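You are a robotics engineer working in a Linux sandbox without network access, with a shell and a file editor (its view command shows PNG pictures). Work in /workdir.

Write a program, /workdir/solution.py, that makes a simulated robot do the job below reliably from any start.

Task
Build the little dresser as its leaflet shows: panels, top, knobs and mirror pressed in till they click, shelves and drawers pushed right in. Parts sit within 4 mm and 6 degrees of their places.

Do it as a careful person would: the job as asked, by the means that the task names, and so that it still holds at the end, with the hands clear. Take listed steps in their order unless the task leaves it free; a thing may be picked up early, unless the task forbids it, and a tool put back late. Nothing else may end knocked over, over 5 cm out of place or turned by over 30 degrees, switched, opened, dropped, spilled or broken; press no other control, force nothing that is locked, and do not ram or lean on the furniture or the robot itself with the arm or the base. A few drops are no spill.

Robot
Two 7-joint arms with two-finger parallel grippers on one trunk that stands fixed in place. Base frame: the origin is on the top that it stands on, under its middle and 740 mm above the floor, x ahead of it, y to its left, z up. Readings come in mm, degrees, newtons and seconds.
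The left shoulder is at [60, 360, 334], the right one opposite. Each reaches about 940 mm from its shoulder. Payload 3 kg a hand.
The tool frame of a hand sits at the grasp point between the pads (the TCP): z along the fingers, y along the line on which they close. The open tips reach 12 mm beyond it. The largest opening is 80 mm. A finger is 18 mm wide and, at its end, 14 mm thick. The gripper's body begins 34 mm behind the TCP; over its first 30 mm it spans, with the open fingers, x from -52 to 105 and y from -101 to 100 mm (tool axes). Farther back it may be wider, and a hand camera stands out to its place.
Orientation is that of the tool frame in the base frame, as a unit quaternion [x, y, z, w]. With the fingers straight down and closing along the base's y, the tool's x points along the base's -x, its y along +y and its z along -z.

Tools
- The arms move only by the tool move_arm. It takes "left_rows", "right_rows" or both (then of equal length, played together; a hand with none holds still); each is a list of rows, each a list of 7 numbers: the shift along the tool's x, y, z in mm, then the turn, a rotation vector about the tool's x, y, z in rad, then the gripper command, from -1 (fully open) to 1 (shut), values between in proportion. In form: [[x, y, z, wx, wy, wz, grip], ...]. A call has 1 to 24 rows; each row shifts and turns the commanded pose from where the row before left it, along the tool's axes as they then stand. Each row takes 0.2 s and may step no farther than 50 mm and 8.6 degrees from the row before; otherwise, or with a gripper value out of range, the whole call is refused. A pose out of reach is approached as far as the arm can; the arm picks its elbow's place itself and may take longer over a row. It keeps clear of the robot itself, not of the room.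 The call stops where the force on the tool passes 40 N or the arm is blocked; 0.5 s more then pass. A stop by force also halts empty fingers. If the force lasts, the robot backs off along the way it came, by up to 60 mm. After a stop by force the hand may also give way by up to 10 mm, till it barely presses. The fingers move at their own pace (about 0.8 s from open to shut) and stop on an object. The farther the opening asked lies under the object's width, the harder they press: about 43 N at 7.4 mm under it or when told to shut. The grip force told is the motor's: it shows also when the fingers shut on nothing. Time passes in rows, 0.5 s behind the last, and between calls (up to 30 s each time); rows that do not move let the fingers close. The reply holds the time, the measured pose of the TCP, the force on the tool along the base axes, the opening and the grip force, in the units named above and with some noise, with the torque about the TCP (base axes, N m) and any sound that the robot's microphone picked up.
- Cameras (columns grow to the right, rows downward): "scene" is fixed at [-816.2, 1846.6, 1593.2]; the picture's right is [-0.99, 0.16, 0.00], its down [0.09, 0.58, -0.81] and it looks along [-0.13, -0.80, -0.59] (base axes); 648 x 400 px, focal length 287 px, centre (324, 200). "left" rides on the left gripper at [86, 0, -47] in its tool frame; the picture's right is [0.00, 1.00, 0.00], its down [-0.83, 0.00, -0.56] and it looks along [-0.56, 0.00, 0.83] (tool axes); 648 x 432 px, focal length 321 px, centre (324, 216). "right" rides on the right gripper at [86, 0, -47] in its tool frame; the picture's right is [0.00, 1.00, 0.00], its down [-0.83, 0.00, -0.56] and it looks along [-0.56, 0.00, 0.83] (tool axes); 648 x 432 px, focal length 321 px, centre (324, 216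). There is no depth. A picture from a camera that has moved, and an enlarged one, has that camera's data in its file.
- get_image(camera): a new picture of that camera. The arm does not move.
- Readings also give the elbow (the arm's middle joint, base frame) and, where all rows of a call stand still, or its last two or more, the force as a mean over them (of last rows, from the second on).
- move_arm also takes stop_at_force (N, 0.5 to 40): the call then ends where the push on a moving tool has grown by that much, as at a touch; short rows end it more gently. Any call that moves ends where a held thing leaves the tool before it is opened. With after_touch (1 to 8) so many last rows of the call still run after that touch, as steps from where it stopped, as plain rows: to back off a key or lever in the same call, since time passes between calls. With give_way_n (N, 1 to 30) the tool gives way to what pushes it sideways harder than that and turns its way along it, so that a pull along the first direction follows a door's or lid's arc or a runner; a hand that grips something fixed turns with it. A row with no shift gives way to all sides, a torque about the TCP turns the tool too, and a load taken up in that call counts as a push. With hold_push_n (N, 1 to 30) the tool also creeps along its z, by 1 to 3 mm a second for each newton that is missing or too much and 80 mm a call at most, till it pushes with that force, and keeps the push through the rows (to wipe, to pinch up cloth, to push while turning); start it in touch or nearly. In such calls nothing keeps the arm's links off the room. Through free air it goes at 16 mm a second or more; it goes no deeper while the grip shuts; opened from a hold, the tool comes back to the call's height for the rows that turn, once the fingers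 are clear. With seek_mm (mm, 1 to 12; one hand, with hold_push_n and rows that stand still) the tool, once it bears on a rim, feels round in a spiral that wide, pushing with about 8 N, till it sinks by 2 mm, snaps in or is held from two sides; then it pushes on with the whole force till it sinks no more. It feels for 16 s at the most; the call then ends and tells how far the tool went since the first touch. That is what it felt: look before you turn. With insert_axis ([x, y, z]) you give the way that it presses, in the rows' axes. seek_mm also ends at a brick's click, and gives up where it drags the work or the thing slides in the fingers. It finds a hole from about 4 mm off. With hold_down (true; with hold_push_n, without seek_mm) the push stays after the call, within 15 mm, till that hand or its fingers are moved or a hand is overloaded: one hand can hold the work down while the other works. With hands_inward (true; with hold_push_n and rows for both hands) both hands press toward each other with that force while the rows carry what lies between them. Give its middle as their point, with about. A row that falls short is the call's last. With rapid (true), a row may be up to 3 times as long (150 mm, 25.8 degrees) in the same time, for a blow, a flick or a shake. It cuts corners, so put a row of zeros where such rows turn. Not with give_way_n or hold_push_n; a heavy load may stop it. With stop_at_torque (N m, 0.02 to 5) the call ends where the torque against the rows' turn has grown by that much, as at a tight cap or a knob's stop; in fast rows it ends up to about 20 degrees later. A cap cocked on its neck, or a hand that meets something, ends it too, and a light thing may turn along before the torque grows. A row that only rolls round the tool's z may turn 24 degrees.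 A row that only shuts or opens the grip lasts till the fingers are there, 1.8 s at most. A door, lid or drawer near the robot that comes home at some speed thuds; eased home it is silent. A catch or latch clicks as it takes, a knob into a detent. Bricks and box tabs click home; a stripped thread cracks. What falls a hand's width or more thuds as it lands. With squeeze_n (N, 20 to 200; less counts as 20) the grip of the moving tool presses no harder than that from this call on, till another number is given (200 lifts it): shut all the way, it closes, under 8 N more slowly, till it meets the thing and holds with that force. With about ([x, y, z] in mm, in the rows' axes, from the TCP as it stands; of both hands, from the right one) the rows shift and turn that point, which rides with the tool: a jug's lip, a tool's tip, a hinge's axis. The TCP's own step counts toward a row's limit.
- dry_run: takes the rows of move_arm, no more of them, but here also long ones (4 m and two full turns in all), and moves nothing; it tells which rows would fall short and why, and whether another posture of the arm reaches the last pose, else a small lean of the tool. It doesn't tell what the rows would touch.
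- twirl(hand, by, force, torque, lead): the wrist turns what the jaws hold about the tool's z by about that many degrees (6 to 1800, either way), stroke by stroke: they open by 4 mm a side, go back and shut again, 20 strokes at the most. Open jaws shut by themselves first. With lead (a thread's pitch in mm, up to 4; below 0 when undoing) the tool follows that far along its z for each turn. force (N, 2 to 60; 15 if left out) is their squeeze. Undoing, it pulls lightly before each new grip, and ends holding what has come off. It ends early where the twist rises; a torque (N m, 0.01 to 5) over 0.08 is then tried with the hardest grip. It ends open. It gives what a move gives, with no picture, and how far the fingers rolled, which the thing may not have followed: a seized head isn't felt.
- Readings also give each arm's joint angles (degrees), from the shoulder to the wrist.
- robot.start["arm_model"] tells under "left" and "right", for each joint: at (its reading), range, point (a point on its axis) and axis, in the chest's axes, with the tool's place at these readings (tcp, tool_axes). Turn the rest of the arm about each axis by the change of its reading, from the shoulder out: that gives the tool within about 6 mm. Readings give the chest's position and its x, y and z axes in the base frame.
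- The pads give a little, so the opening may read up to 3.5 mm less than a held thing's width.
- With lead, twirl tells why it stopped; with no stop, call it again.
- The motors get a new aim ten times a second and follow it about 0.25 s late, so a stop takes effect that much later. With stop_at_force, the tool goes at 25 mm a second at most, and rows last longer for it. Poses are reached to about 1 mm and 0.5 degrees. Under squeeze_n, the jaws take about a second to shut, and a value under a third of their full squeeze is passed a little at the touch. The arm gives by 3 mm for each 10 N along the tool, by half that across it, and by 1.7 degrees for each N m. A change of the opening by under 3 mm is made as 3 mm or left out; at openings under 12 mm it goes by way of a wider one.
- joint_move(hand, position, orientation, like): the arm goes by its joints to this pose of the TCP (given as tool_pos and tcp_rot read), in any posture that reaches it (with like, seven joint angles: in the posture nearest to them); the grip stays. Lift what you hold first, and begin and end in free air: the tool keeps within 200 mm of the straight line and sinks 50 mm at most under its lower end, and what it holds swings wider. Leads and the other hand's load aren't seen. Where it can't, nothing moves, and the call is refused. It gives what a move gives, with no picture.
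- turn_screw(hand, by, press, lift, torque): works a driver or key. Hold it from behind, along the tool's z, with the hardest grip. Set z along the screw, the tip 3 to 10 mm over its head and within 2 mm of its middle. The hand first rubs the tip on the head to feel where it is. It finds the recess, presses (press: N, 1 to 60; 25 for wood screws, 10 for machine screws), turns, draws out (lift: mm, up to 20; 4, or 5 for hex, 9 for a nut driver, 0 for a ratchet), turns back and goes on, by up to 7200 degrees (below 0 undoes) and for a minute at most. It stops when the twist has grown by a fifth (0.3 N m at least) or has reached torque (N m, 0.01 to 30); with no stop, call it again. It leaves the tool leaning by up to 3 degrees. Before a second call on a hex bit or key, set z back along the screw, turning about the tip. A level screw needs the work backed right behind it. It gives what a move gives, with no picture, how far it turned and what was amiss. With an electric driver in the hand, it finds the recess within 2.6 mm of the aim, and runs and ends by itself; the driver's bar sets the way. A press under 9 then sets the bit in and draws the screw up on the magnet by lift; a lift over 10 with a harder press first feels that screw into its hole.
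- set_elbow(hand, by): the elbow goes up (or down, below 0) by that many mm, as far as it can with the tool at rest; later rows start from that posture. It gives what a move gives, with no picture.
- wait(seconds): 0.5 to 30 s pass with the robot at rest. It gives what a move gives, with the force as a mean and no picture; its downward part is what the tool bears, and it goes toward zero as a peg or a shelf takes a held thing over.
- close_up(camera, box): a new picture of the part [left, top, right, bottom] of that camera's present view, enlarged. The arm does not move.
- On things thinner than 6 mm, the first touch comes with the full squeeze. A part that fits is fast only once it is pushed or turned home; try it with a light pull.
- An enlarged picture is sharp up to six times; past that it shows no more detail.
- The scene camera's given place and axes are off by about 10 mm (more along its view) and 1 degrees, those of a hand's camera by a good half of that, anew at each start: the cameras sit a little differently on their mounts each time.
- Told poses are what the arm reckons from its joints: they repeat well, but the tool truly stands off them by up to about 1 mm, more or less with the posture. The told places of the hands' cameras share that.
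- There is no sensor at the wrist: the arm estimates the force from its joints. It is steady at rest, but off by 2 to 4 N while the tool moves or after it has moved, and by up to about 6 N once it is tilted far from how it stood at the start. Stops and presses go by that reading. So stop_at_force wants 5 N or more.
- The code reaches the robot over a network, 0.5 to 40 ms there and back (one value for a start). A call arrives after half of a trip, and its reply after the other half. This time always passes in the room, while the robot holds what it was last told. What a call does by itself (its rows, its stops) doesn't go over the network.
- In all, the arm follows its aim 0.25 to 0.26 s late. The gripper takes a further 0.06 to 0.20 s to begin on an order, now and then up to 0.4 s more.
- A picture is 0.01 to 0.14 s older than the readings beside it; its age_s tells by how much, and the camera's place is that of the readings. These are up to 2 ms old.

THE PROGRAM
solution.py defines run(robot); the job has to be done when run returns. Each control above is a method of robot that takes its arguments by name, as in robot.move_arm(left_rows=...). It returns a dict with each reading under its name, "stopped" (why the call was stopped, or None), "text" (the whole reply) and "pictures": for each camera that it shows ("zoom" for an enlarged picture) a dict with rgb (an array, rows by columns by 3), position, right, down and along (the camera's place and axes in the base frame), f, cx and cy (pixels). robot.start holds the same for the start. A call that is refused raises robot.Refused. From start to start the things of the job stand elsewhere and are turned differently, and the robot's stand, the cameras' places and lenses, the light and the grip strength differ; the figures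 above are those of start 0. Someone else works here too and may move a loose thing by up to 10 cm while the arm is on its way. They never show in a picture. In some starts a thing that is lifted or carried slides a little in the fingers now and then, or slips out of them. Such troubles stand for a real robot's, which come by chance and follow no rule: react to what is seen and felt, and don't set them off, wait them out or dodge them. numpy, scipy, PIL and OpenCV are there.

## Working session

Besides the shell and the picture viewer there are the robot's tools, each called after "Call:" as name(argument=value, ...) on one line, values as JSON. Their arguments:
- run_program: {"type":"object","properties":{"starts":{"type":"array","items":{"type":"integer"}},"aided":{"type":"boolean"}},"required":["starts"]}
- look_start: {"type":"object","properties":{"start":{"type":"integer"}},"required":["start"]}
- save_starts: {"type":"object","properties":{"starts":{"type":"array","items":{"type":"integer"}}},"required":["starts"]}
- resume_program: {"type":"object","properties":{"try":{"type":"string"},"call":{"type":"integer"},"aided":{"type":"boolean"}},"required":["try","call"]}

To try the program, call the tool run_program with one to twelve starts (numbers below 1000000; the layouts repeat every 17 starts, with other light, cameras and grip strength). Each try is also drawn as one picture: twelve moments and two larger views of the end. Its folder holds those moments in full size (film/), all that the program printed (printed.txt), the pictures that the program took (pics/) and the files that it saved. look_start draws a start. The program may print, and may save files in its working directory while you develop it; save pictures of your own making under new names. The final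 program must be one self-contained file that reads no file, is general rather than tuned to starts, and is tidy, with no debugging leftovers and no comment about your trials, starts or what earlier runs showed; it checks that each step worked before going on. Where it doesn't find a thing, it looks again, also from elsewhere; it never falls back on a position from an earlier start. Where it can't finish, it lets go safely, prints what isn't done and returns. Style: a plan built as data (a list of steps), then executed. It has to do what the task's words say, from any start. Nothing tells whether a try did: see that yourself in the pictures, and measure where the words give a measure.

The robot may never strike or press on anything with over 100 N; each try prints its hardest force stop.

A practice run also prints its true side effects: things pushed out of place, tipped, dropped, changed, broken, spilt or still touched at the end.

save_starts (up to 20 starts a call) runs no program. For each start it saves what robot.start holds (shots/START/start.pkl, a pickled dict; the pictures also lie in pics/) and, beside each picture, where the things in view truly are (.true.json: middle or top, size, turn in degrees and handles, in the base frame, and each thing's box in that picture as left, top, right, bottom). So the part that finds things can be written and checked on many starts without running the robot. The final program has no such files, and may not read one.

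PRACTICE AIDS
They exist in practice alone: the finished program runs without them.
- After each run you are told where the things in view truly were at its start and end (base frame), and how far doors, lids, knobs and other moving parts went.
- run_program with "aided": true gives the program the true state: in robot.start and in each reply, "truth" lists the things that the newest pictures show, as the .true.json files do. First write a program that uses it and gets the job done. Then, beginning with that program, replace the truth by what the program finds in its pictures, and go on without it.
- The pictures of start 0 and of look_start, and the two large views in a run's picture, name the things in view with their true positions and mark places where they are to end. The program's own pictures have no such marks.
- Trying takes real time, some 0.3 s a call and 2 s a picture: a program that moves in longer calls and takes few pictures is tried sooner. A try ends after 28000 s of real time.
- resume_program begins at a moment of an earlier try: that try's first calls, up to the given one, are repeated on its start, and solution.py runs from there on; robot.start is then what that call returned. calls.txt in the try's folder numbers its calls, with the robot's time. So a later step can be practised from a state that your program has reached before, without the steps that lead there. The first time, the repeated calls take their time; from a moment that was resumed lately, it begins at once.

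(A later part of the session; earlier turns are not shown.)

```bash
cd /workdir && cat src/stock.py
```

```text
# ---------------------------------------------------------------- what lies on the table

LYING_DRAWER, STANDING_DRAWER = turn("x", 90) @ shift(z=44.45), shift(0, -18.5, 88.9)
LYING_KNOB, KNOB_HOLES = shift(z=8) @ turn("x", 90) @ shift(z=-4), [shift(0, y, 18) for y in (-50, 0, 50)]
UPENDED_SHELF = shift(z=88) @ DOWN
COLOURS = {"plinth": "blue", "back": "blue", "side": "blue", "top": "blue", "shelf": "pink", "drawer": "white", "knob": "gold",
           "mirror": "gold grey", "knob block": "brown", "panel block": "brown", "leaflet": "blue pink white gold brown"}
BLOCK_SLOTS = [("back", shift(0, 102.5, 19)), ("side", shift(0, 61.5, 19)), ("side", shift(0, 20.5, 19)),
               ("shelf", shift(0, -20.5, 5)), ("shelf", shift(0, -61.5, 5)), ("mirror", shift(0, -102.5, 19))]
BOARD = [("blue", (2, 18), patch(span(68), span(54)))]
PATTERNS = {
    "leaflet": [("white brown blue pink gold", (0,), [(span(230), (-115, 0), -1), (span(210), (-97, 90), 1)]),
                ("white", (0,), [(span(210), (-112, -97), -1), (span(210), (-97, -75), 1)])],
    "plinth": BOARD, "top": BOARD,
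    "drawer": [("white", (33,), patch(span(53), span(46), 20))],
    "knob block": [("brown", (3, 17), patch(span(20), span(72)))],
    "panel block": [("brown pink blue gold", (0, 19), patch(span(66), span(118)))]}


def steepest(views, T):
    """The view that shows a place best."""
    def merit(view):
        ring = apply(shift(*T[:2, 3]), [(x, y, 20) for x in (-60, 0, 60) for y in (-60, 0, 60)])
        seen = view.inside(view.project(ring)) & ~hidden(view.T[:3, 3], ring, view.blinds)
        return seen.mean() - 0.3 * np.linalg.norm((view.T - T)[:2, 3]) / view.T[2, 3]
    return max(views, key=merit)


def settled(shape, T, rest, turns, views, others=(), doubt=5.0, swing=3.0):
    """The best fit of a shape that rests on the table at about T, turned by any of turns."""
    fits = [Fit(shape, T @ turn("z", a) @ rest, [steepest(views, T)], (doubt, doubt, 0, 0, 0, swing), others, inv(rest)) for a in turns]
    return max(fits, key=lambda fit: fit.score)


def bedded(shape, T, angle=2.0, gap=2.0):
    """The pose T, made to rest squarely on the table if it does so within angle and gap. A round shape is turned to have its y up."""
    if shape.round:
        T, angle = T @ turn("z", np.degrees(np.arctan2(-T[2, 0], T[2, 1]))), max(angle, 9)
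    up = np.rint(0.7 * T[2, :3])
    lowest = lambda T: apply(T, shape.boxes.reshape(-1, 3))[:, 2].min() - 0.8 * shape.round
    if up @ T[2, :3] < np.cos(np.radians(angle)) or lowest(T) > gap:
        return T
    T = T @ shift(*shape.middle) @ pose(R=Rot.from_rotvec(unit(np.cross(up, T[2, :3]) + 1e-9) * np.arccos(min(up @ T[2, :3], 1))).as_matrix())
    return shift(z=-lowest(T @ shift(*-shape.middle))) @ T @ shift(*-shape.middle)


def locate(shape, views, alike, others, line, hints):
    """The best fit of a shape in any attitude, near a line of sight or as one of hints has it. All views but the first are enlarged."""
    def best(starts, doubt, count):
        return sorted((Fit(shape, T, views, [doubt] * 6, others, shift(*shape.middle)) for T in starts), key=lambda fit: -fit.proof)[:count]
    fits = best(guesses(shape, views[1:] or views, alike, others, line) + hints, 3, 3)
    middles = [shift(*apply(fit.T, shape.middle)) for fit in fits]
    resting = [middle @ turn("z", a) @ inv(middle) @ bedded(shape, fit.T, 30, 40) for fit, middle in zip(fits, middles) for a in (0, 90, 180, 270)]
    fits += best([fit.T for fit in fits] + resting, 4, 2)
    return max(fits + best([fit.T for fit in fits], 1.5, 1), key=lambda fit: fit.proof)


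class Missing(Trouble):
    """A thing is not where it was. places: where else it may be."""

    def __init__(self, thing, *places):
        super().__init__(f"the {thing.name} is not where it was")
        self.thing, self.places = thing, places


SURVEY = {"left": [(330, 130), (470, 420), (360, 720)], "right": [(330, -130), (470, -400)]}
CALIBRATION = [(-100, 0, 0, 190), (0, 0, 0, 190), (100, 0, 0, 190), (50, -90, 90, 300), (-50, -90, -90, 300)]
SHAPES = {"plinth": PLINTH, "top": TOP, "back": BACK, "side": SIDE, "shelf": SHELF, "drawer": DRAWER, "knob": KNOB, "mirror": MIRROR,
          "leaflet": LEAFLET, "panel block": PANEL_BLOCK, "knob block": KNOB_BLOCK}


class Scout(Cell):
    """Finds the kit, and keeps what is known of it up to date."""

    def add(self, name, T, parent=None):
        self.room.things.append(Thing(name, SHAPES[name], T, parent))
        return self.room.things[-1]

    def all(self, name):
        return [thing for thing in self.room.things if thing.name == name]

    def survey(self):
        """Looks the table over, calibrates the cameras and takes stock."""
        views = {hand: [] for hand in self.hands}
        for hand in self.hands:
            hand.glide(shift(z=max(0, 380 - hand.T[2, 3])) @ hand.T, stop_at_force=25)
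        for aside in ((0, 0), (-70, 90), (50, -90)):
            self.room.things[2:] = [Thing("unknown", Shape().solid((100, 770), span(1500), (0, 200)).solid((360, 770), span(1500), (0, 270)), HERE)]
            for hand in self.hands:
                hand.other.park()
                views[hand] += [hand.look() for place in SURVEY[hand.name] if hand.overlook(*np.add(place, aside), 600)]
                hand.tint = table_tint(views[hand])
                for view in views[hand]:
                    view.tint = hand.tint
            if self.take_stock(sum(views.values(), [])):
                break
        else:
            raise Trouble("the kit is not all there")
        for hand in self.hands[::-1]:
            self.calibrate(hand)
            for view in views[hand]:
                view.remount(hand.mount)
        self.take_stock(sum(views.values(), []))
        block = self.all("knob block")[0]
        self.measure(block, [self.overlook(block.T[:2, 3]).look(self.room.corners(block))])
        for _ in KNOB_HOLES:
            self.add("knob", *self.find_knob(block))
        for drawer in self.all("drawer"):
            self.face_drawer(drawer)

    def take_stock(self, views):
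        """Replaces all that is known by what the views show. Tells whether that is the whole kit."""
        del self.room.things[2:]
        for score, T in Chart(views, (0, -1000), (800, 1400), 4.0).match(PATTERNS["leaflet"], range(-120, -59, 2), 4):
            if score > 0.55:
                fit = Fit(LEAFLET_FACE, T, views, (8, 8, 0, 0, 0, 1.5))
                self.add("leaflet", fit.T if fit.score > 0.45 else T)
        chart = Chart(views, (0, -700), (760, 1100), 3.0, self.room.bodies()[2:])
        places = lambda name, count, least: [T for score, T in chart.match(PATTERNS[name], range(0, 180, 5), count) if score > least]
        boards, drawers, knob_blocks = places("plinth", 2, 0.6), places("drawer", 3, 0.62), places("knob block", 1, 0.5)
        if len(boards) < 2 or len(drawers) < 3 or not knob_blocks:
            return False
        fits = [[settled(shape, T, HERE, (0, 180), views) for shape in (PLINTH, TOP)] for T in boards]
        plinth, top = max([(fits[0][0], fits[1][1]), (fits[1][0], fits[0][1])], key=lambda pair: pair[0].score + pair[1].score)
        self.dresser = self.add("plinth", plinth.T)
        self.add("top", top.T)
        for T in drawers:
            self.add("drawer", settled(DRAWER, T, LYING_DRAWER, (0, 180), views).T)
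        self.add("knob block", settled(KNOB_BLOCK, knob_blocks[0], HERE, (0,), views).T)
        block = self.add("panel block", HERE)
        for name, T in BLOCK_SLOTS:
            self.add(name, T, block)
        starts = [T @ shift(y=y) for T in places("panel block", 2, 0) for y in (-41, -20, 0, 20, 41)]
        fit = max((settled(self.room.whole(block), T, HERE, (0, 180), views, doubt=7) for T in starts), key=lambda fit: fit.score)
        block.put(fit.T)
        self.room.chart_clutter(views, [thing.T[:2, 3] for thing in self.room.things[2:] if thing.name != "leaflet"])
        return min(fit.score + 0.05, plinth.score, top.score) > 0.55

    def calibrate(self, hand):
        """Finds where the hand's camera truly sits, from views of one part from all round."""
        reach = lambda thing: abs(np.linalg.norm(thing.T[:2, 3] - hand.arm.points[0, :2]) - 470) + 150 * (thing.name == "drawer")
        for thing in sorted(self.all("plinth") + self.all("top") + self.all("drawer"), key=reach):
            middle = shift(*self.room.corners(thing).mean(0)[:2])
            for yaw in range(0, 360, 30):
                poses = [middle @ turn("z", yaw + a) @ shift(x, y, z) @ DOWN for a, x, y, z in CALIBRATION]
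                postures = hand.fits(poses, 80, margin=20) > 0 and hand.postures(poses)
                if postures:
                    break
            else:
                continue
            hand.enter(poses, postures)
            views = []
            for T in poses:
                hand.glide(T)
                views.append(hand.look(self.room.corners(thing), 25))
            starts = [middle @ turn("z", a) @ inv(middle) @ thing.T for a in (0, 180)]
            T = max(starts, key=lambda T: sum(Fit(thing.shape, T, [view], (10, 10, 10, 2, 2, 2)).score for view in views))
            for doubt in (10, 1.5, 0.6):
                fits = [Fit(thing.shape, T, [view], np.repeat([doubt, 0.2 * doubt], 3)) for view in views]
                hand.mount, T = calibrate([fit for fit in fits if fit.score > 0.5] or fits, T)
                for view in views:
                    view.remount(hand.mount)
            if min(Fit(thing.shape, T, [view], np.repeat([0.3, 0.05], 3)).score for view in views) > 0.6:
                return
            hand.mount = HERE
        raise Trouble(f"the {hand.name} camera could not be calibrated")

    def nearest(self, place):
        """The hands, first the one that is better placed to look at a place."""
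        return sorted(self.hands, key=lambda hand: 1000 * bool(hand.held) + abs(np.linalg.norm(place - hand.arm.points[0, :2]) - 450))

    def overlook(self, place, height=430):
        """The hand whose camera now looks down on a place."""
        for hand in self.nearest(place):
            if np.linalg.norm((hand.T @ hand.camera @ shift(z=height))[:3, 3] - (*place, 0)) < 30 or hand.overlook(*place, height):
                return hand
        raise Cramped("no camera gets there")

    def around(self, thing):
        """What may hide a thing."""
        return [(shape, T) for shape, T in self.room.bodies([thing])[2:] if apart(T, thing.T) < 350]

    def face_drawer(self, drawer):
        """Tells a drawer's front from its back, in an enlarged picture."""
        corners = self.room.corners(drawer)
        shown = lambda hand: hand.lens.inside(hand.lens.project(corners, hand.T @ hand.camera), (20, 20)).all() and hand.T[2, 3] < 450 \
            and hand.lens.project(corners, hand.T @ hand.camera)[:, 1].max() < 290
        hand = next(filter(shown, self.hands), None) or self.overlook(corners.mean(0)[:2])
        drawer.put(settled(DRAWER, level(drawer.T @ inv(LYING_DRAWER)), LYING_DRAWER, (0, 90, 180, 270), [hand.look(corners)], self.around(drawer)).T)

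    def sweep(self, *places):
        """Hands that look down, one after the other, on these places and then all round the first."""
        ring = [places[0] + aside for aside in ((30, -110), (-60, 110), (30, 220), (-120, -60), (-60, -240))]
        for place in [*places, *ring]:
            try:
                yield self.overlook(np.clip(place, (170, -450), (520, 850))), place
            except Cramped:
                continue

    def find_knob(self, block):
        """A knob that is not yet known, in or near its block: its pose, and the block if it stands in that."""
        known, others = self.all("knob"), self.room.bodies()[2:]
        for hand, place in self.sweep(block.T[:2, 3] + (-40, 0)):
            view = hand.look(np.array([(*place, 0)]), 190)
            hiding = [(thing.shape, thing.T) for thing in self.all("leaflet") + self.all("mirror") + known]
            size = 16 * view.f / view.T[2, 3]
            gold = cv2.GaussianBlur((colours(view)["gold"] * ~silhouettes(view, hiding + view.blinds, 3)).astype(np.float32), (0, 0), 0.35 * size)
            peaks = np.argwhere((gold == ndimage.maximum_filter(gold, int(1.6 * size))) & (gold > 0.12))
            peaks = [k[::-1] for k in sorted(peaks, key=lambda k: -gold[tuple(k)])[:8]]
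            for pixel in sorted(peaks, key=lambda pixel: np.linalg.norm(view.meets(pixel, 8) - block.T[:3, 3])):
                holes = [hole for hole in KNOB_HOLES if np.linalg.norm(view.project(apply(block.T @ hole, (0, 0, 8))) - pixel) < 0.6 * size]
                point = view.meets(pixel, 25 if holes else 8)
                fit = self.knob_at(point, hand.look(point[None], 22), others, *[block.T @ hole for hole in holes])
                log("knob?", point, len(holes), fit.score, fit.T[2, :3])
                if fit.score > 0.42 and all(apart(fit.T, knob.T) > 10 for knob in known):
                    return (inv(block.T) @ fit.T, block) if holes else (fit.T, None)
        raise Trouble("a knob is nowhere to be seen")

    def knob_at(self, point, view, others, hole=None):
        """The best fit of a knob in a hole of its block, or at a point on the table."""
        if hole is not None:
            return Fit(KNOB, hole, [view], (2, 2, 0, 0, 0, 0), others)
        lying = settled(KNOB, shift(*point[:2]), LYING_KNOB, range(0, 360, 30), [view], others, 2.5, 12)
        upturned = settled(KNOB, shift(*point[:2]), shift(z=14) @ DOWN, [0], [view], others, 2.5, 0)
        return upturned if upturned.score > lying.score + 0.1 else lying

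    def measure(self, thing, views, doubt=3.0):
        """Corrects the place of a thing that rests on the table, with all that is fitted to it."""
        before, pivot = thing.T, inv(thing.T) @ shift(*self.room.corners(thing).mean(0))
        for doubt in (doubt, 9):
            spread = (doubt, doubt, 0.3, 0.1, 0.1, (3 if thing.name == "knob" else 0.6) * doubt)
            fit = Fit(self.room.whole(thing), before, views, spread, self.around(thing), pivot)
            log("measure", thing.name, fit.score, fit.offset * fit.spread)
            if fit.score > (0.42 if "knob" in thing.name else 0.5):
                thing.put(fit.T)
                if apart(before @ pivot, fit.T @ pivot) > 9:
                    raise Trouble(f"the {thing.name} has shifted")
                return
        raise Missing(thing)

    def adjust(self, part, view, spread, starts=()):
        """Corrects how a part sits in its block or in the dresser, as it was or as one of starts has it. Tells whether it is there."""
        fit = max((Fit(part.shape, T, [view], spread, self.around(part)) for T in starts or [part.T]), key=lambda fit: fit.weight)
        log("adjust", part.name, fit.score, fit.offset * fit.spread)
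        if fit.score > 0.42:
            part.put(fit.T, part.parent)
        return fit.score > 0.42

    def alike(self, thing):
        """For each colour of a thing and what is fitted to it, the other bodies that may show that."""
        names = {name for part in self.room.things[2:] if part.rides_on(thing) for name in COLOURS[part.name].split()}
        known = [other for other in self.room.things[2:] if not other.rides_on(thing)]
        columns = [(COLUMN, shift(*hand.arm.points[0, :2])) for hand in self.hands]
        return {name: columns + [(other.shape, other.T) for other in known if name in ("grey", *COLOURS[other.name].split())] for name in names}

    def berths(self, thing):
        """The empty slots of the block and seats of the dresser into which a thing may have fallen."""
        places = [self.all("panel block")[0].T @ T for name, T in BLOCK_SLOTS if name == thing.name]
        places += [self.dresser.T @ step.seat for step in PLAN if step.part == thing.name]
        return [T for T in places if all(other is thing or apart(T, other.T) > 12 for other in self.all(thing.name))]

    def find_again(self, thing, *places):
        """Looks for a thing that has been moved or dropped, where it was last and at these places."""
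        shape, alike, others, tried = self.room.whole(thing), self.alike(thing), self.room.bodies([thing])[2:], []
        for hand, place in self.sweep(self.room.corners(thing).mean(0)[:2], *places):
            hand.open(hand.opening if hand.held else 80)
            view = hand.look(np.array([(*place, 0)]), 150 + 2 * shape.half.max())
            lines = patches(view, alike, others, shape.half.max(), self.room.is_clutter, place)
            for line in [line for line in lines if all(np.linalg.norm(line[0] - point) > shape.half.max() / 2 for point in tried)][:2]:
                tried.append(line[0])
                hints = [T for T in self.berths(thing) if apart(T, shift(*line[0])) < 120]
                fit = locate(shape, [view] + self.look_round(line, np.linalg.norm(shape.half) + 15), alike, others, line, hints)
                log("again", thing.name, line[0], len(fit.views), fit.score, fit.proof, untwist(fit.T))
                if fit.score > 0.5 and fit.proof > 20:
                    upended = thing.name == "shelf" and fit.T[2, 2] < 0
                    thing.astray = True
                    return thing.put(bedded(shape, fit.T @ UPENDED_SHELF if upended else fit.T))
        raise Cramped(f"the {thing.name} is nowhere to be seen")

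    def look_round(self, points, border):
        """Enlarged pictures of the points, from three sides if the arms get there."""
        views, target = [], points.mean(0)
        for bearing in (0, 110, -110):
            hand = next((hand for hand in self.nearest(target[:2]) if hand.watch(target, np.add(bearing, (0, -30, 30)), [68])), None)
            views += [hand.look(points, border)] if hand else []
        return views
```

```bash
cd /workdir && cat src/hand.py
```

```text
# ---------------------------------------------------------------- moving a hand

def skin_balls(bodies, spacing, radius=0.0):
    points = np.vstack([np.empty((0, 3))] + [apply(T, shape.skin(spacing)) for shape, T in bodies])
    points = points[np.unique(np.rint(1.5 * points / spacing), axis=0, return_index=True)[1]] if radius else points
    return np.c_[points, np.full(len(points), radius)]


class Hand:
    """One arm with its gripper and its camera."""

    def __init__(self, cell, name):
        self.cell, self.robot, self.room, self.name = cell, cell.robot, cell.room, name
        start = cell.reading
        self.arm = Arm(start["arm_model"][name], start["chest position"], start["chest axes"])
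        self.aim, self.opening, self.mount = self.T, 80.0, np.eye(4)
        self.rest = np.radians([0, -50, 0, 92, 0, 110, 0])
        self.rng, self.barred, self.busy = np.random.default_rng(1), [], False
        picture = start["pictures"].get(name) or self.robot.get_image(camera=name)["pictures"][name]
        self.lens = View(picture, told_pose(picture))
        self.camera, self.tint = inv(self.T) @ self.lens.told, None

    def read(self, key):
        return np.array(self.cell.reading[f"{self.name}_{key}"], float)

    @property
    def T(self):
        return pose(self.read("tool_pos"), Rot.from_quat(self.read("tcp_rot")).as_matrix())

    @property
    def q(self):
        return np.radians(self.read("joint angles"))

    @property
    def width(self):
        return float(self.read("grip_width"))

    @property
    def held(self):
        return next((thing for thing in self.room.things if thing.parent is self), None)

    @property
    def other(self):
        return next(hand for hand in self.cell.hands if hand is not self)

    # -- pictures

    def look(self, points=None, border=12.0):
        """A picture: the whole, or enlarged to show the points with a border (mm) round them."""
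        size, eye, zoom = self.lens.size, self.T @ self.camera @ self.mount, 1.0
        if points is not None:
            pixels = self.lens.project(points, eye)
            pad = border * self.lens.f / np.linalg.norm(points - eye[:3, 3], axis=1).min()
            low, high = np.clip([pixels.min(0) - pad, pixels.max(0) + pad], 0, size)
            zoom = min(6.0, (size / np.maximum(high - low, 1)).min())
        if zoom < 1.15:
            picture = self.robot.get_image(camera=self.name)["pictures"][self.name]
        else:
            extent = np.ceil(size[1] / zoom / 2) * np.array([2 * size[0] / size[1], 2])
            corner = np.clip((low + high - extent) // 2, 0, size - extent)
            picture = self.robot.close_up(camera=self.name, box=np.r_[corner, corner + extent].astype(int).tolist())["pictures"]["zoom"]
        told = told_pose(picture)
        told[:3, 3] = self.T[:3, 3] - told[:3, :3] @ inv(self.camera)[:3, 3]
        blinds = [(FINGER, hand.T @ turn("z", a) @ shift(y=hand.width / 2)) for a in (0, 180) for hand in (self, self.other)]
        return View(picture, told, self.mount, blinds + [(GRIPPER, self.other.T)], self.tint)

    def overlook(self, x, y, height):
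        """Brings the camera over a place on the table, looking down. Tells whether it could."""
        options = []
        for yaw, aside in itertools.product((90, 270, 0, 180), (0, 0.25)):
            eye = shift(x, y) @ turn("z", yaw) @ turn("x", 180 + np.degrees(aside)) @ shift(z=-height)
            T = eye @ inv(self.camera)
            if len(options) < 2 and self.fits([T, T], self.opening, load=self.room.riders(self), margin=25) > 0:
                options += [(cost + 8 * aside + (yaw % 180 == 0), q, T) for cost, q in self.postures([T], self.room.riders(self))[:1]]
        return self.take_up(options)

    def watch(self, target, bearings, slopes, beside=None):
        """Brings the camera to look at a point past the other arm, along one of these bearings and slopes. Tells whether it could."""
        options, load, neighbour = [], self.room.riders(self), self.neighbour(beside)
        for bearing, slope, roll in itertools.product(bearings, slopes, (0, 90, 270)):
            T = shift(*target) @ turn("z", bearing - 90) @ turn("x", -90 - slope) @ turn("z", roll) @ shift(z=-350) @ inv(self.camera)
            sight = np.c_[apply(T @ self.camera, np.outer(range(0, 280, 30), (0, 0, 1))), np.full(10, 20)]
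            if len(options) < 3 and ball_gap(sight, neighbour) > 0 and self.fits([T, T], self.opening, load=load, margin=25) > 0:
                options += [(cost + len(options), q, T) for cost, q in self.postures([T], load, beside=beside)[:1]]
        return self.take_up(options)

    def take_up(self, options):
        """Goes to the cheapest of the options (cost, posture, pose) that it can. Tells whether there was one."""
        for cost, q, T in sorted(options, key=lambda option: option[0]):
            with suppress(Unreachable):
                self.enter([T], [(cost, q)])
                return True
        return False

    # -- straight moves

    def rows(self, poses):
        steps = [inv(A) @ B for A, B in zip([self.aim] + poses, poses)]
        return [[*step[:3, 3].tolist(), *Rot.from_matrix(step[:3, :3]).as_rotvec().tolist(), 1 - self.opening / 40] for step in steps]

    def move(self, *poses, step=40.0, angle=8.0, **options):
        """Straight through the poses. Tells whether the way was free."""
        poses = trace([self.aim, *poses], step, angle)[1:]
        for k in range(0, len(poses), 24):
            reply = self.cell.call("move_arm", **{self.name + "_rows": self.rows(poses[k:k + 24])}, **options)
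            self.aim = self.T if reply["stopped"] else poses[k:k + 24][-1]
            if reply["stopped"]:
                return False
        return True

    def glide(self, *poses, **options):
        """A move that has to get through."""
        if not self.move(*poses, **options) or np.linalg.norm((self.T - poses[-1])[:3, 3]) > 8:
            self.aim = self.T
            raise Trouble(f"the {self.name} hand did not get where it should")

    def can_follow(self, poses):
        return "every row is in reach" in self.robot.dry_run(**{self.name + "_rows": self.rows(poses)})["text"]

    def settle(self, goal, tip=np.eye(4), tolerance=0.3):
        """Corrects the aim till the frame tip, which rides on the tool, reads as it should."""
        for _ in range(5):
            error = untwist(inv(self.T @ tip) @ goal @ tip)
            if np.abs(error).max() < tolerance:
                break
            self.move(self.aim @ tip @ twist(error) @ inv(tip), step=6)

    def open(self, opening, **options):
        self.opening = float(np.clip(opening, 0, 80))
        self.move(self.aim, **options)

    # -- clearance

    def body(self, q, load):
        """The balls round the arm, from the upper arm out, and those round the hand and its load."""
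        T, *links = self.arm.links(q)
        return *links, placed(T, ROUGH_BALLS), placed(T, load)

    def elbow_room(self, q, load, neighbour):
        """For postures q, the least gap between the arm's own parts, and to the balls neighbour."""
        upper, lower, wrist, hand, load = self.body(q, load)
        end = np.concatenate([wrist, hand, load], 1)
        arm, fixed = np.concatenate([upper[:, 2:], lower, wrist, hand], 1), np.vstack([MAST, self.other.arm.column])
        gaps = [ball_gap(np.concatenate([wrist, hand], 1), self.arm.column), ball_gap(end, upper), ball_gap(lower, self.arm.column) + 15,
                ball_gap(np.concatenate([hand[:, :-3], load], 1), lower) + 10, ball_gap(arm, fixed) - 12,
                ball_gap(load, np.vstack([fixed, self.arm.column])) + 20, ball_gap(np.concatenate([arm, load], 1), neighbour) - 30]
        return np.min(gaps, 0)

    def neighbour(self, q=None):
        """The balls round the other arm and its load, in a posture or else parked."""
        other = self.other
        balls = other.body((other.rest if q is None else q)[None], skin_balls(self.room.riders(other), 40, 15))
        return np.concatenate(balls, 1)[0]

    def fits(self, poses, opening, near=(), load=(), skip=(), margin=2.0):
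        """What the hand and its load have to spare along the poses: they may come right up to the things near, and keep margin from others."""
        poses = trace(poses, 12, 5)
        balls = placed(poses, np.vstack([HAND_BALLS, finger_balls(opening)]))
        far = self.room.bodies([self, *near, *skip])
        close = [(t.shape, t.T) for t in self.room.things if any(t.rides_on(n) for n in near) and not any(t.rides_on(s) for s in skip)]
        spare = min(self.room.gap(balls, far, lift=margin + 1).min() - margin, self.room.gap(balls, close, False).min() + 0.5)
        if len(load) and spare > 0:
            spare = min(spare, self.room.gap(placed(poses, skin_balls(load, 15)), far, lift=60).min() - margin / 2)
        return spare

    def follow(self, ways, seeds, load=(), skip=(), beside=None):
        """For ways (n, k, 4, 4): which of them the arm can follow from which first postures, and at what cost."""
        arm, which = self.arm, np.repeat(np.arange(len(ways)), seeds)
        q = self.rng.uniform(arm.lo, arm.hi, (len(which), 7))
        q[:, 0] = np.arctan2(*(ways[which, -1, :2, 3] - arm.points[0, :2]).T[::-1]) * arm.axes[0, 2] + self.rng.uniform(-1.3, 1.3, len(q))
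        q[0] = self.q
        q, good = arm.solve(ways[which, -1], q, 28, 0.3)
        kept = np.flatnonzero(good)[np.unique(np.c_[which, np.rint(q / 0.2)][good], axis=0, return_index=True)[1]]
        which, way = which[kept], q[kept, None]
        for k in range(ways.shape[1])[-2::-1]:
            if len(which):
                q, good = arm.solve(ways[which, k], way[:, 0], 6)
                good &= (np.abs(q - way[:, 0]).max(1) < 0.6) & (arm.slack(q) > 4)
                which, way = which[good], np.concatenate([q[:, None], way], 1)[good]
        if not len(which):
            return []
        bodies, load, neighbour = self.room.bodies([self, *skip]), skin_balls(load, 40, 10), self.neighbour(beside)
        margin = 10 if self.room.need < 2 else 3
        spare = [np.minimum(self.room.gap(np.concatenate(arm.links(q)[2:], 1), bodies) - 8, self.elbow_room(q, load, neighbour) - margin)
                 for q in np.array_split(way.reshape(-1, 7), 1 + way.size // 3000)]
        spare, slack, first = np.concatenate(spare).reshape(len(way), -1).min(1), arm.slack(way).min(1), way[:, 0]
        cost = 20 / (spare.clip(0, 30) + 8) + 20 / slack.clip(1, 30) + 0.15 * np.abs(first - self.q).sum(1) + 0.3 * np.abs(first[:, 2])
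        return [(which[k], cost[k], first[k]) for k in np.argsort(cost) if spare[k] > 0 and slack[k] > 4]

    def postures(self, poses, load=(), skip=(), beside=None):
        """(cost, posture) for those postures at the first pose from which the arm can follow the others, best first."""
        if any(apart(T, poses[0]) < 50 and np.linalg.norm(untwist(inv(T) @ poses[0])[3:]) < 25 for T in self.barred):
            return []
        return [(cost, q) for _, cost, q in self.follow(np.array([trace(poses, 40, 10)]), 48 if self.room.need < 2 else 160, load, skip, beside)]

    def screen(self, places, way, opening, skip):
        """For a way of the tool, given in each of the frames places: the cost of following it, or infinity."""
        ways, costs = places[:, None] @ np.array(way), np.full(len(places), np.inf)
        balls, bodies, kept = np.vstack([HAND_BALLS, finger_balls(opening)[::3]]), self.room.bodies([self, *skip]), np.arange(len(places))
        kept = kept[(np.linalg.norm(ways[:, :, :3, 3] - 300 * ways[:, :, :3, 2] - self.arm.points[0], axis=2) < 800).all(1)]
        for k in np.argsort(ways[0, :, 2, 3]):
            kept = np.concatenate([some[self.room.gap(placed(ways[some, k], balls), bodies, lift=5) > 3] for some in np.array_split(kept, 8)])
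        for k, cost, _ in self.follow(ways[kept], 4, skip=skip)[::-1] if len(kept) else []:
            costs[kept[k]] = cost
        return costs

    # -- moves by the joints

    def route(self, goal, margin):
        """Postures that lead to goal, with straight and free lines in joint space between them."""
        arm, ends = self.arm, np.array([self.q, goal])
        load, bodies, neighbour = skin_balls(self.room.riders(self), 30, 8), self.room.bodies([self]), self.neighbour(self.other.q)

        def clearance(q):
            balls = np.concatenate(self.body(q, load)[1:], 1)
            spare = np.minimum(self.room.gap(balls, bodies), self.elbow_room(q, load, neighbour))
            if self.held and self.held.name == "plinth":
                spare = np.minimum(spare, 1000 * ((arm.chain(q)[0] @ self.held.local)[:, 2, 2] - 0.88))
            return spare

        def free(a, b):
            q = np.linspace(a, b, 2 + int(np.abs(b - a).max() / 0.035))
            eased = at_ends - 3 + 60 * np.abs(q[:, None] - ends).max(2)
            return (clearance(q) >= np.minimum(margin, eased.min(1))).all()

        at_ends, T = clearance(ends), arm.chain(ends)[0]
        if free(*ends):
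            return ends
        raised = [arm.solve(shift(z=z) @ T, ends)[0] for z in (60, 140, 250)]
        blends = self.rng.uniform(size=(400, 7))
        blends = blends * raised[2][0] + (1 - blends) * raised[2][1] + self.rng.normal(size=(400, 7)) * self.rng.uniform(0.1, 1, (400, 1))
        nodes = np.vstack(raised + [blends.clip(arm.lo + 0.15, arm.hi - 0.15)])
        nodes = np.vstack([ends, nodes[(clearance(nodes) > margin) & (arm.slack(nodes) > 5)][:70]])
        length = np.linalg.norm((nodes[:, None] - nodes) * (2, 2, 1.5, 1.5, 0.7, 0.7, 0.4), axis=2) ** 1.2 + 0.5
        checked = set()
        for _ in range(250):
            distance, before = dijkstra(length, indices=1, return_predecessors=True)
            if not np.isfinite(distance[0]):
                break
            path = [0]
            while path[-1] != 1:
                path.append(before[path[-1]])
            for a, b in zip(path, path[1:]):
                if (a, b) not in checked and not free(nodes[a], nodes[b]):
                    length[a, b] = length[b, a] = 0
                    break
                checked.add((a, b))
            else:
                return nodes[path]
        return None

    def travel(self, goal):
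        """Through free air to a posture, in hops so short that the robot takes them straight. Tells whether it got there."""
        for margin in (30, 30, 18, 10):
            route = self.route(goal, margin)
            if route is not None and all(self.hop(q) for a, b in zip(route, route[1:]) for q in
                                         np.linspace(a, b, 2 + int(np.abs(b - a) @ (1, 1, 1, 1, 0.5, 0.5, 0.1) / 1.3))[1:]):
                return True
            self.other.park()
        return False

    def hop(self, q):
        """To a posture nearby: by the joints or, where the robot will not do that, by rows along the same way."""
        poses = list(self.arm.chain(np.linspace(self.q, q, 9))[0][1:])
        try:
            reply = self.cell.call("joint_move", hand=self.name, position=poses[-1][:3, 3].tolist(),
                                   orientation=Rot.from_matrix(poses[-1][:3, :3]).as_quat().tolist(), like=np.degrees(q).tolist())
            self.aim = self.T if reply["stopped"] else poses[-1]
        except self.robot.Refused:
            if not self.can_follow(poses):
                return False
            self.glide(*poses)
            return np.abs(self.q - q).max() < 0.4
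        if reply["stopped"]:
            raise (Trouble if "left the tool" in reply["stopped"] else Bumped)(f"the {self.name} arm was stopped on its way")
        return True

    @contextmanager
    def keeping_still(self):
        """Meanwhile this arm does not make way for the other."""
        was, self.busy = self.busy, True
        try:
            yield
        finally:
            self.busy = was

    def park(self):
        """Raises the arm out of the way. Tells whether it is there."""
        if np.abs(self.q - self.rest)[:6].max() < 0.3:
            return True
        if self.busy:
            return False
        with self.keeping_still():
            return self.travel(np.r_[self.rest[:6], self.q[6]])

    def enter(self, poses, postures=None):
        """Goes to the first of the poses, in a posture from which the robot will follow the others."""
        for _, q in (postures or self.postures(poses, self.room.riders(self)))[:3]:
            if ball_gap(np.concatenate(self.body(q[None], np.empty((0, 4))), 1), self.neighbour(self.other.q))[0] < 150:
                self.other.park()
            try:
                if self.travel(q) and self.move(poses[0]) and (len(poses) < 2 or self.can_follow(poses[1:])):
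                    return
            except Bumped:
                self.barred.append(poses[0])
                raise
        self.barred.append(poses[0])
        raise Unreachable(f"the {self.name} arm does not get there")


class Cell:
    """The robot with its two hands, its latest readings, and the room."""

    def __init__(self, robot):
        self.robot, self.reading, self.room, self.sounds = robot, robot.start, Room(), []
        self.hands = [Hand(self, name) for name in ("left", "right")]

    def call(self, control, **arguments):
        self.reading = getattr(self.robot, control)(**arguments)
        self.sounds += [line for line in self.reading["text"].splitlines() if line.startswith("heard")]
        return self.reading
```

```bash
cd /workdir && cat src/see.py; cat e1.py st.sh sm.sh off.py
```

```text
# ---------------------------------------------------------------- finding things by their colour

def chroma(rgb):
    """Logarithms of red over green, of blue over green, and of green."""
    r, g, b = np.moveaxis(np.log(cv2.GaussianBlur(np.asarray(rgb, np.float32), (0, 0), 0.7) + 4), -1, 0)
    return np.dstack([r - g, b - g, g])


def table_tint(views):
    """The chroma of the table's wood, which fills most of these views."""
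    c = np.vstack([chroma(view.rgb)[::4, ::4].reshape(-1, 3) for view in views])
    c = c[(c[:, 0] - c[:, 1] > 0.25) & (c[:, 1] < -0.1) & (c[:, 2] > 3.8)]
    return np.median(c, 0)


def colours(view):
    """How much each pixel is of each colour (0 to 1), judged against the table's wood."""
    red, blue, light = np.moveaxis(chroma(view.rgb) - view.tint, -1, 0)
    warm = red + 0.5 * blue
    over = lambda value, level, soft: np.clip(0.5 + (value - level) / soft, 0, 1).astype(np.float32)
    pale, cold = over(blue - 0.1 * light, 0.12, 0.06), over(blue - warm, 0.42, 0.1)
    return {"wood": over(-np.abs(warm), -0.05, 0.03) * (1 - pale) * over(blue, -0.17, 0.06),
            "brown": over(warm, 0.055, 0.04) * over(-warm, -0.24, 0.1) * over(-blue, -0.24, 0.08) * over(blue, -0.2, 0.1),
            "white": pale * (1 - cold) * over(-np.abs(warm + 0.01), -0.07, 0.04) * over(light, -0.7, 0.3),
            "grey": pale,
            "blue": cold,
            "pink": over(warm, 0.24, 0.1) * over(blue, 0.15, 0.1),
            "gold": over(-blue, 0.16, 0.1) * over(-warm, -0.08, 0.06)}


def silhouettes(view, bodies, border):
    """The pixels that the bodies cover, with a border (mm) round them."""
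    mask = np.zeros(view.rgb.shape[:2], np.uint8)
    for shape, T in bodies:
        for box in shape.boxes:
            corners = apply(T, list(itertools.product(*(box + [[-border], [border]]).T)))
            if apply(inv(view.T), corners)[:, 2].max() > 20:
                cv2.fillConvexPoly(mask, cv2.convexHull(view.project(corners).clip(-9000, 9000).astype(np.int32)), 1)
    return mask > 0


class Chart:
    """The table from above, in square cells, as several views show it. The bodies known pass for bare table."""

    def __init__(self, views, low, high, cell, known=()):
        self.views, self.cell = views, cell
        self.x, self.y = np.meshgrid(*[np.arange(a, b, cell) for a, b in zip(low, high)], indexing="ij")
        self.steep = np.array([(1 + ((self.x - x) ** 2 + (self.y - y) ** 2) / z ** 2) ** -6 for x, y, z in (v.T[:3, 3] for v in views)])
        self.colours = [colours(view) for view in views]
        for view, shares in zip(views, self.colours):
            explained, blind = silhouettes(view, known, 4), silhouettes(view, view.blinds, 3)
            for name, share in shares.items():
                share[explained], share[blind] = 0.7 * (name == "wood"), np.nan

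    def layer(self, names, z):
        """For each view, how much the cells at height z show of these colours; not a number where it does not see them."""
        layers = []
        for view, shares in zip(self.views, self.colours):
            pixels = view.project(np.dstack([self.x, self.y, np.full(self.x.shape, z)])).astype(np.float32)
            share = sum(shares[name] for name in names.split()).clip(0, 1)
            layers.append(cv2.remap(share, pixels, None, cv2.INTER_LINEAR, borderValue=float("nan")))
        return np.array(layers)

    def vote(self, layers):
        """The mean of the views, the steep ones counting most; a half where none sees."""
        weights = np.where(np.isnan(layers), 0, self.steep)
        return ((weights * np.nan_to_num(layers)).sum(0) + 0.001) / (weights.sum(0) + 0.002)

    def footprints(self, names, heights):
        """From 1 where the column over a cell has these colours to -1 where it has not."""
        return 2 * np.min([self.vote(self.layer(names, z)) for z in heights], 0).astype(np.float32) - 1

    def match(self, patterns, yaws, count):
        """The best places (score, pose) for patterns: each colours, heights, and rectangles (x span, y span, sign) drawn in order."""
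        patterns = [(self.footprints(names, heights), boxes) for names, heights, boxes in patterns]
        reach = int(max(np.hypot(np.abs(x).max(), np.abs(y).max()) for _, boxes in patterns for x, y, _ in boxes) / self.cell) + 1
        u, v = self.cell * np.mgrid[-reach:reach + 1, -reach:reach + 1]
        best, turned = np.full(self.x.shape, -1.0), np.zeros(self.x.shape)
        for yaw in yaws:
            c, s = np.cos(np.radians(yaw)), np.sin(np.radians(yaw))
            score = 0
            for chart, boxes in patterns:
                kernel = np.zeros(u.shape, np.float32)
                for (x0, x1), (y0, y1), weight in boxes:
                    kernel[(c * u + s * v >= x0) & (c * u + s * v < x1) & (c * v - s * u >= y0) & (c * v - s * u < y1)] = weight
                for part in (kernel > 0, kernel < 0):
                    kernel[part] /= np.abs(kernel[part]).sum()
                score = score + cv2.filter2D(chart, -1, kernel / np.abs(kernel).sum(), borderType=cv2.BORDER_CONSTANT) / len(patterns)
            turned[score > best] = yaw
            best = np.maximum(best, score)
        peaks = np.argwhere(best == ndimage.maximum_filter(best, reach + 1))
        peaks = sorted(map(tuple, peaks), key=lambda k: -best[k])[:count]
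        return [(best[k], shift(self.x[k], self.y[k]) @ turn("z", turned[k])) for k in peaks]


def patch(x, y, rim=12.0):
    """The pattern of a rectangle with something else round it."""
    return [((x[0] - rim, x[1] + rim), (y[0] - rim, y[1] + rim), -1), (x, y, 1)]



# ---------------------------------------------------------------- finding a part in any attitude

def strays(view, alike):
    """How much each pixel has the colours in alike, and the pixels that the bodies listed there for their colour do not explain."""
    shares = colours(view)
    stray = sum(shares[name] * ~silhouettes(view, bodies + view.blinds, 4) for name, bodies in alike.items()) > 0.5
    return sum(shares[name] for name in alike).clip(0, 1), cv2.morphologyEx(stray.astype(np.uint8), cv2.MORPH_OPEN, np.ones((3, 3)))


def sight(view, pixel, bodies):
    """The ends of the last stretch of a pixel's line of sight, before it meets the table or one of the bodies."""
    heights = np.arange(0, 200, 10)
    floor = heights[hidden(view.T[:3, 3], np.array([view.meets(pixel, z + 25) for z in heights]), bodies).argmin()]
    return np.array([view.meets(pixel, floor + z) for z in (0, 130)])


def patches(view, alike, others, radius, is_clutter, place):
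    """Lines of sight to where stray pixels off the clutter fill some of a disc of this radius; first those near a place."""
    stray, size = strays(view, alike)[1].astype(np.float32), radius * view.f / view.T[2, 3]
    pixels = np.argwhere(stray)
    stray[tuple(pixels[is_clutter(view.meets(pixels[:, ::-1], 10))].T)] = 0
    share = cv2.GaussianBlur(stray, (0, 0), 0.5 * size)
    peaks = np.argwhere((share == ndimage.maximum_filter(share, int(2 * size))) & (share > 0.04))
    peaks = sorted(peaks, key=lambda k: np.linalg.norm(view.meets(k[::-1], 0)[:2] - place) / 700 - min(share[tuple(k)], 0.25))
    return [sight(view, k[::-1], others) for k in peaks]


def guesses(shape, views, alike, others, ends, chains=10):
    """Poses, between two points or so, in which a shape lies on pixels of its colours and covers the stray ones."""
    rng, middle, half = np.random.default_rng(0), shape.middle, shape.half
    points = rng.permutation(shape.skin(half.max() / 4) - middle)[:60]
    clues = []
    for view in views:
        share, stray = strays(view, alike)
        share = cv2.GaussianBlur(np.maximum(share, 0.4 * silhouettes(view, others + view.blinds, 0)).astype(np.float32), (0, 0), 2)
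        pixels = rng.permutation(np.argwhere(stray)[:, ::-1])[:60]
        clues.append((view, np.pad(share, 1, constant_values=0.3), np.c_[(pixels - view.centre) / view.f, np.ones(len(pixels))] @ view.T[:3, :3].T))

    def merit(Ts):
        world = carried(Ts, points)
        total = np.minimum(world[..., 2].min(1) + 1, 0) / 20
        for view, share, rays in clues:
            u, v = np.moveaxis(np.clip(view.project(world) + 1.5, 0, view.size + 1).astype(int), -1, 0)
            eye, along = (view.T[:3, 3] - Ts[:, :3, 3])[:, None] @ Ts[:, :3, :3], rays @ Ts[:, :3, :3] + 1e-9
            t0, t1 = (-half - 1 - eye) / along, (half + 1 - eye) / along
            total += (share[v, u].mean(1) + (np.minimum(t0, t1).max(2) < np.maximum(t0, t1).min(2)).sum(1) / max(len(rays), 1)) / len(clues)
        return total

    def scattered(Ts, size):
        steps = size * rng.normal(size=(len(Ts), 6)) * rng.uniform(size=(len(Ts), 6))
        Ts = Ts.copy()
        Ts[:, :3, 3] += steps[:, :3] * (half.max() / 2 + 8)
        Ts[:, :3, :3] = Ts[:, :3, :3] @ Rot.from_rotvec(0.8 * steps[:, 3:]).as_matrix()
        return Ts

    found = []
    for _ in range(chains):
        Ts = np.tile(HERE, (500, 1, 1))
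        Ts[:, :3, :3], Ts[:, :3, 3] = Rot.from_quat(rng.normal(size=(500, 4))).as_matrix(), rng.permutation(np.linspace(*ends, 500))
        for size in np.geomspace(1, 0.05, 16):
            best = Ts[np.argsort(-merit(Ts))[:8]]
            Ts = np.vstack([best, scattered(np.repeat(best, 25, 0), size)])
        found.append(best[0])
    kept = []
    for T in np.array(found)[np.argsort(-merit(np.array(found)))]:
        if not any(apart(T, other) < 6 and np.abs(np.diag(inv(other) @ T)).min() > 0.99 for other in kept):
            kept.append(T)
    return [T @ flip @ shift(*-middle) for T in kept[:5] for flip in (HERE, turn("x", 180), DOWN, turn("z", 180))]
import os,json,traceback,signal
def _alarm(*a): raise RuntimeError('too slow')
def run(robot):
    cfg=json.load(open('/workdir/cfg.json')); b=Builder(robot); first=0; k=-1
    DROP.update(cfg.get('drop',{})); DRNG[0]=np.random.default_rng(int(abs(robot.start['left_tool_pos'][0])*10)+cfg.get('seed',0))
    if robot.start['clock']>1 and 'resume' in cfg: cfg=min(cfg['resume'],key=lambda c:abs(c['clock']-robot.start['clock']))
    if robot.start['clock']>1: first=cfg['step']; restore(b,cfg['state'])
    try:
        for k,step in [(k,PLAN[k]) for k in cfg.get('steps',range(len(PLAN))) if first<=k<=cfg.get('last',99)]:
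            try: signal.signal(signal.SIGALRM,_alarm); signal.alarm(900)
            except ValueError: pass
            t=time.process_time(); log('==',k,step.words); ok=b.attempt(step); dump(b,f'state{k+1}.pkl'); log('done',k,ok,'clock',b.reading['clock'],'cpu',time.process_time()-t); flush()
            if not ok: print('FAILED',k); b.give_up(); break
        if os.path.exists('/workdir/exp.py'): exec(open('/workdir/exp.py').read(),globals()|{'b':b})
    except Trouble as e: log('TROUBLE',e); print('TROUBLE',k,e)
    except Exception: print(traceback.format_exc()[-900:])
    try: signal.alarm(0)
    except ValueError: pass
    flush()
def flush(): open('log.txt','w').write('\n'.join(LOG))
# sh st.sh RUN STEP [width] -> log of one step
sh lg.sh $1 | sed -n "/^== $2 /,/^done $2 /p" | sed 's/stopped in row \([0-9]*\) (\([lr]\)[a-z]* hand): the force on the tool changed.*row.s lin[e]*/row\1\2/; s/; the commanded pose is now the measured one//' | cut -c1-${3:-170}
# sh sm.sh RUN -> short summary of each try
for d in runs/$1*/; do echo "$(basename $d): $(awk '/^done/{k=$2;ok=$3;c=$5} END{print "step",k,ok,c}' $d/log.txt)"; awk '/^  pic/{p=$2} /^==/{s=$2} /^TROUBLE|^LOST|pop|thud|crack|^seek/{l=substr($0,1,110); if(l!=last) print "   ",s,"#"p,l; last=l}' $d/log.txt | head -${2:-14}; done
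import pickle,time
exec(''.join(open(f'/workdir/src/{n}.py').read() for n in('head','kit','kin','edge','see','hand','stock','job'))+open('/workdir/x0.py').read()+open('/workdir/dbg.py').read())
class Fake:
    class Refused(Exception): pass
    def __init__(s,n): s.start=pickle.load(open(f'/workdir/shots/{n}/start.pkl','rb'))
exec(open('/workdir/tw.py').read())
```

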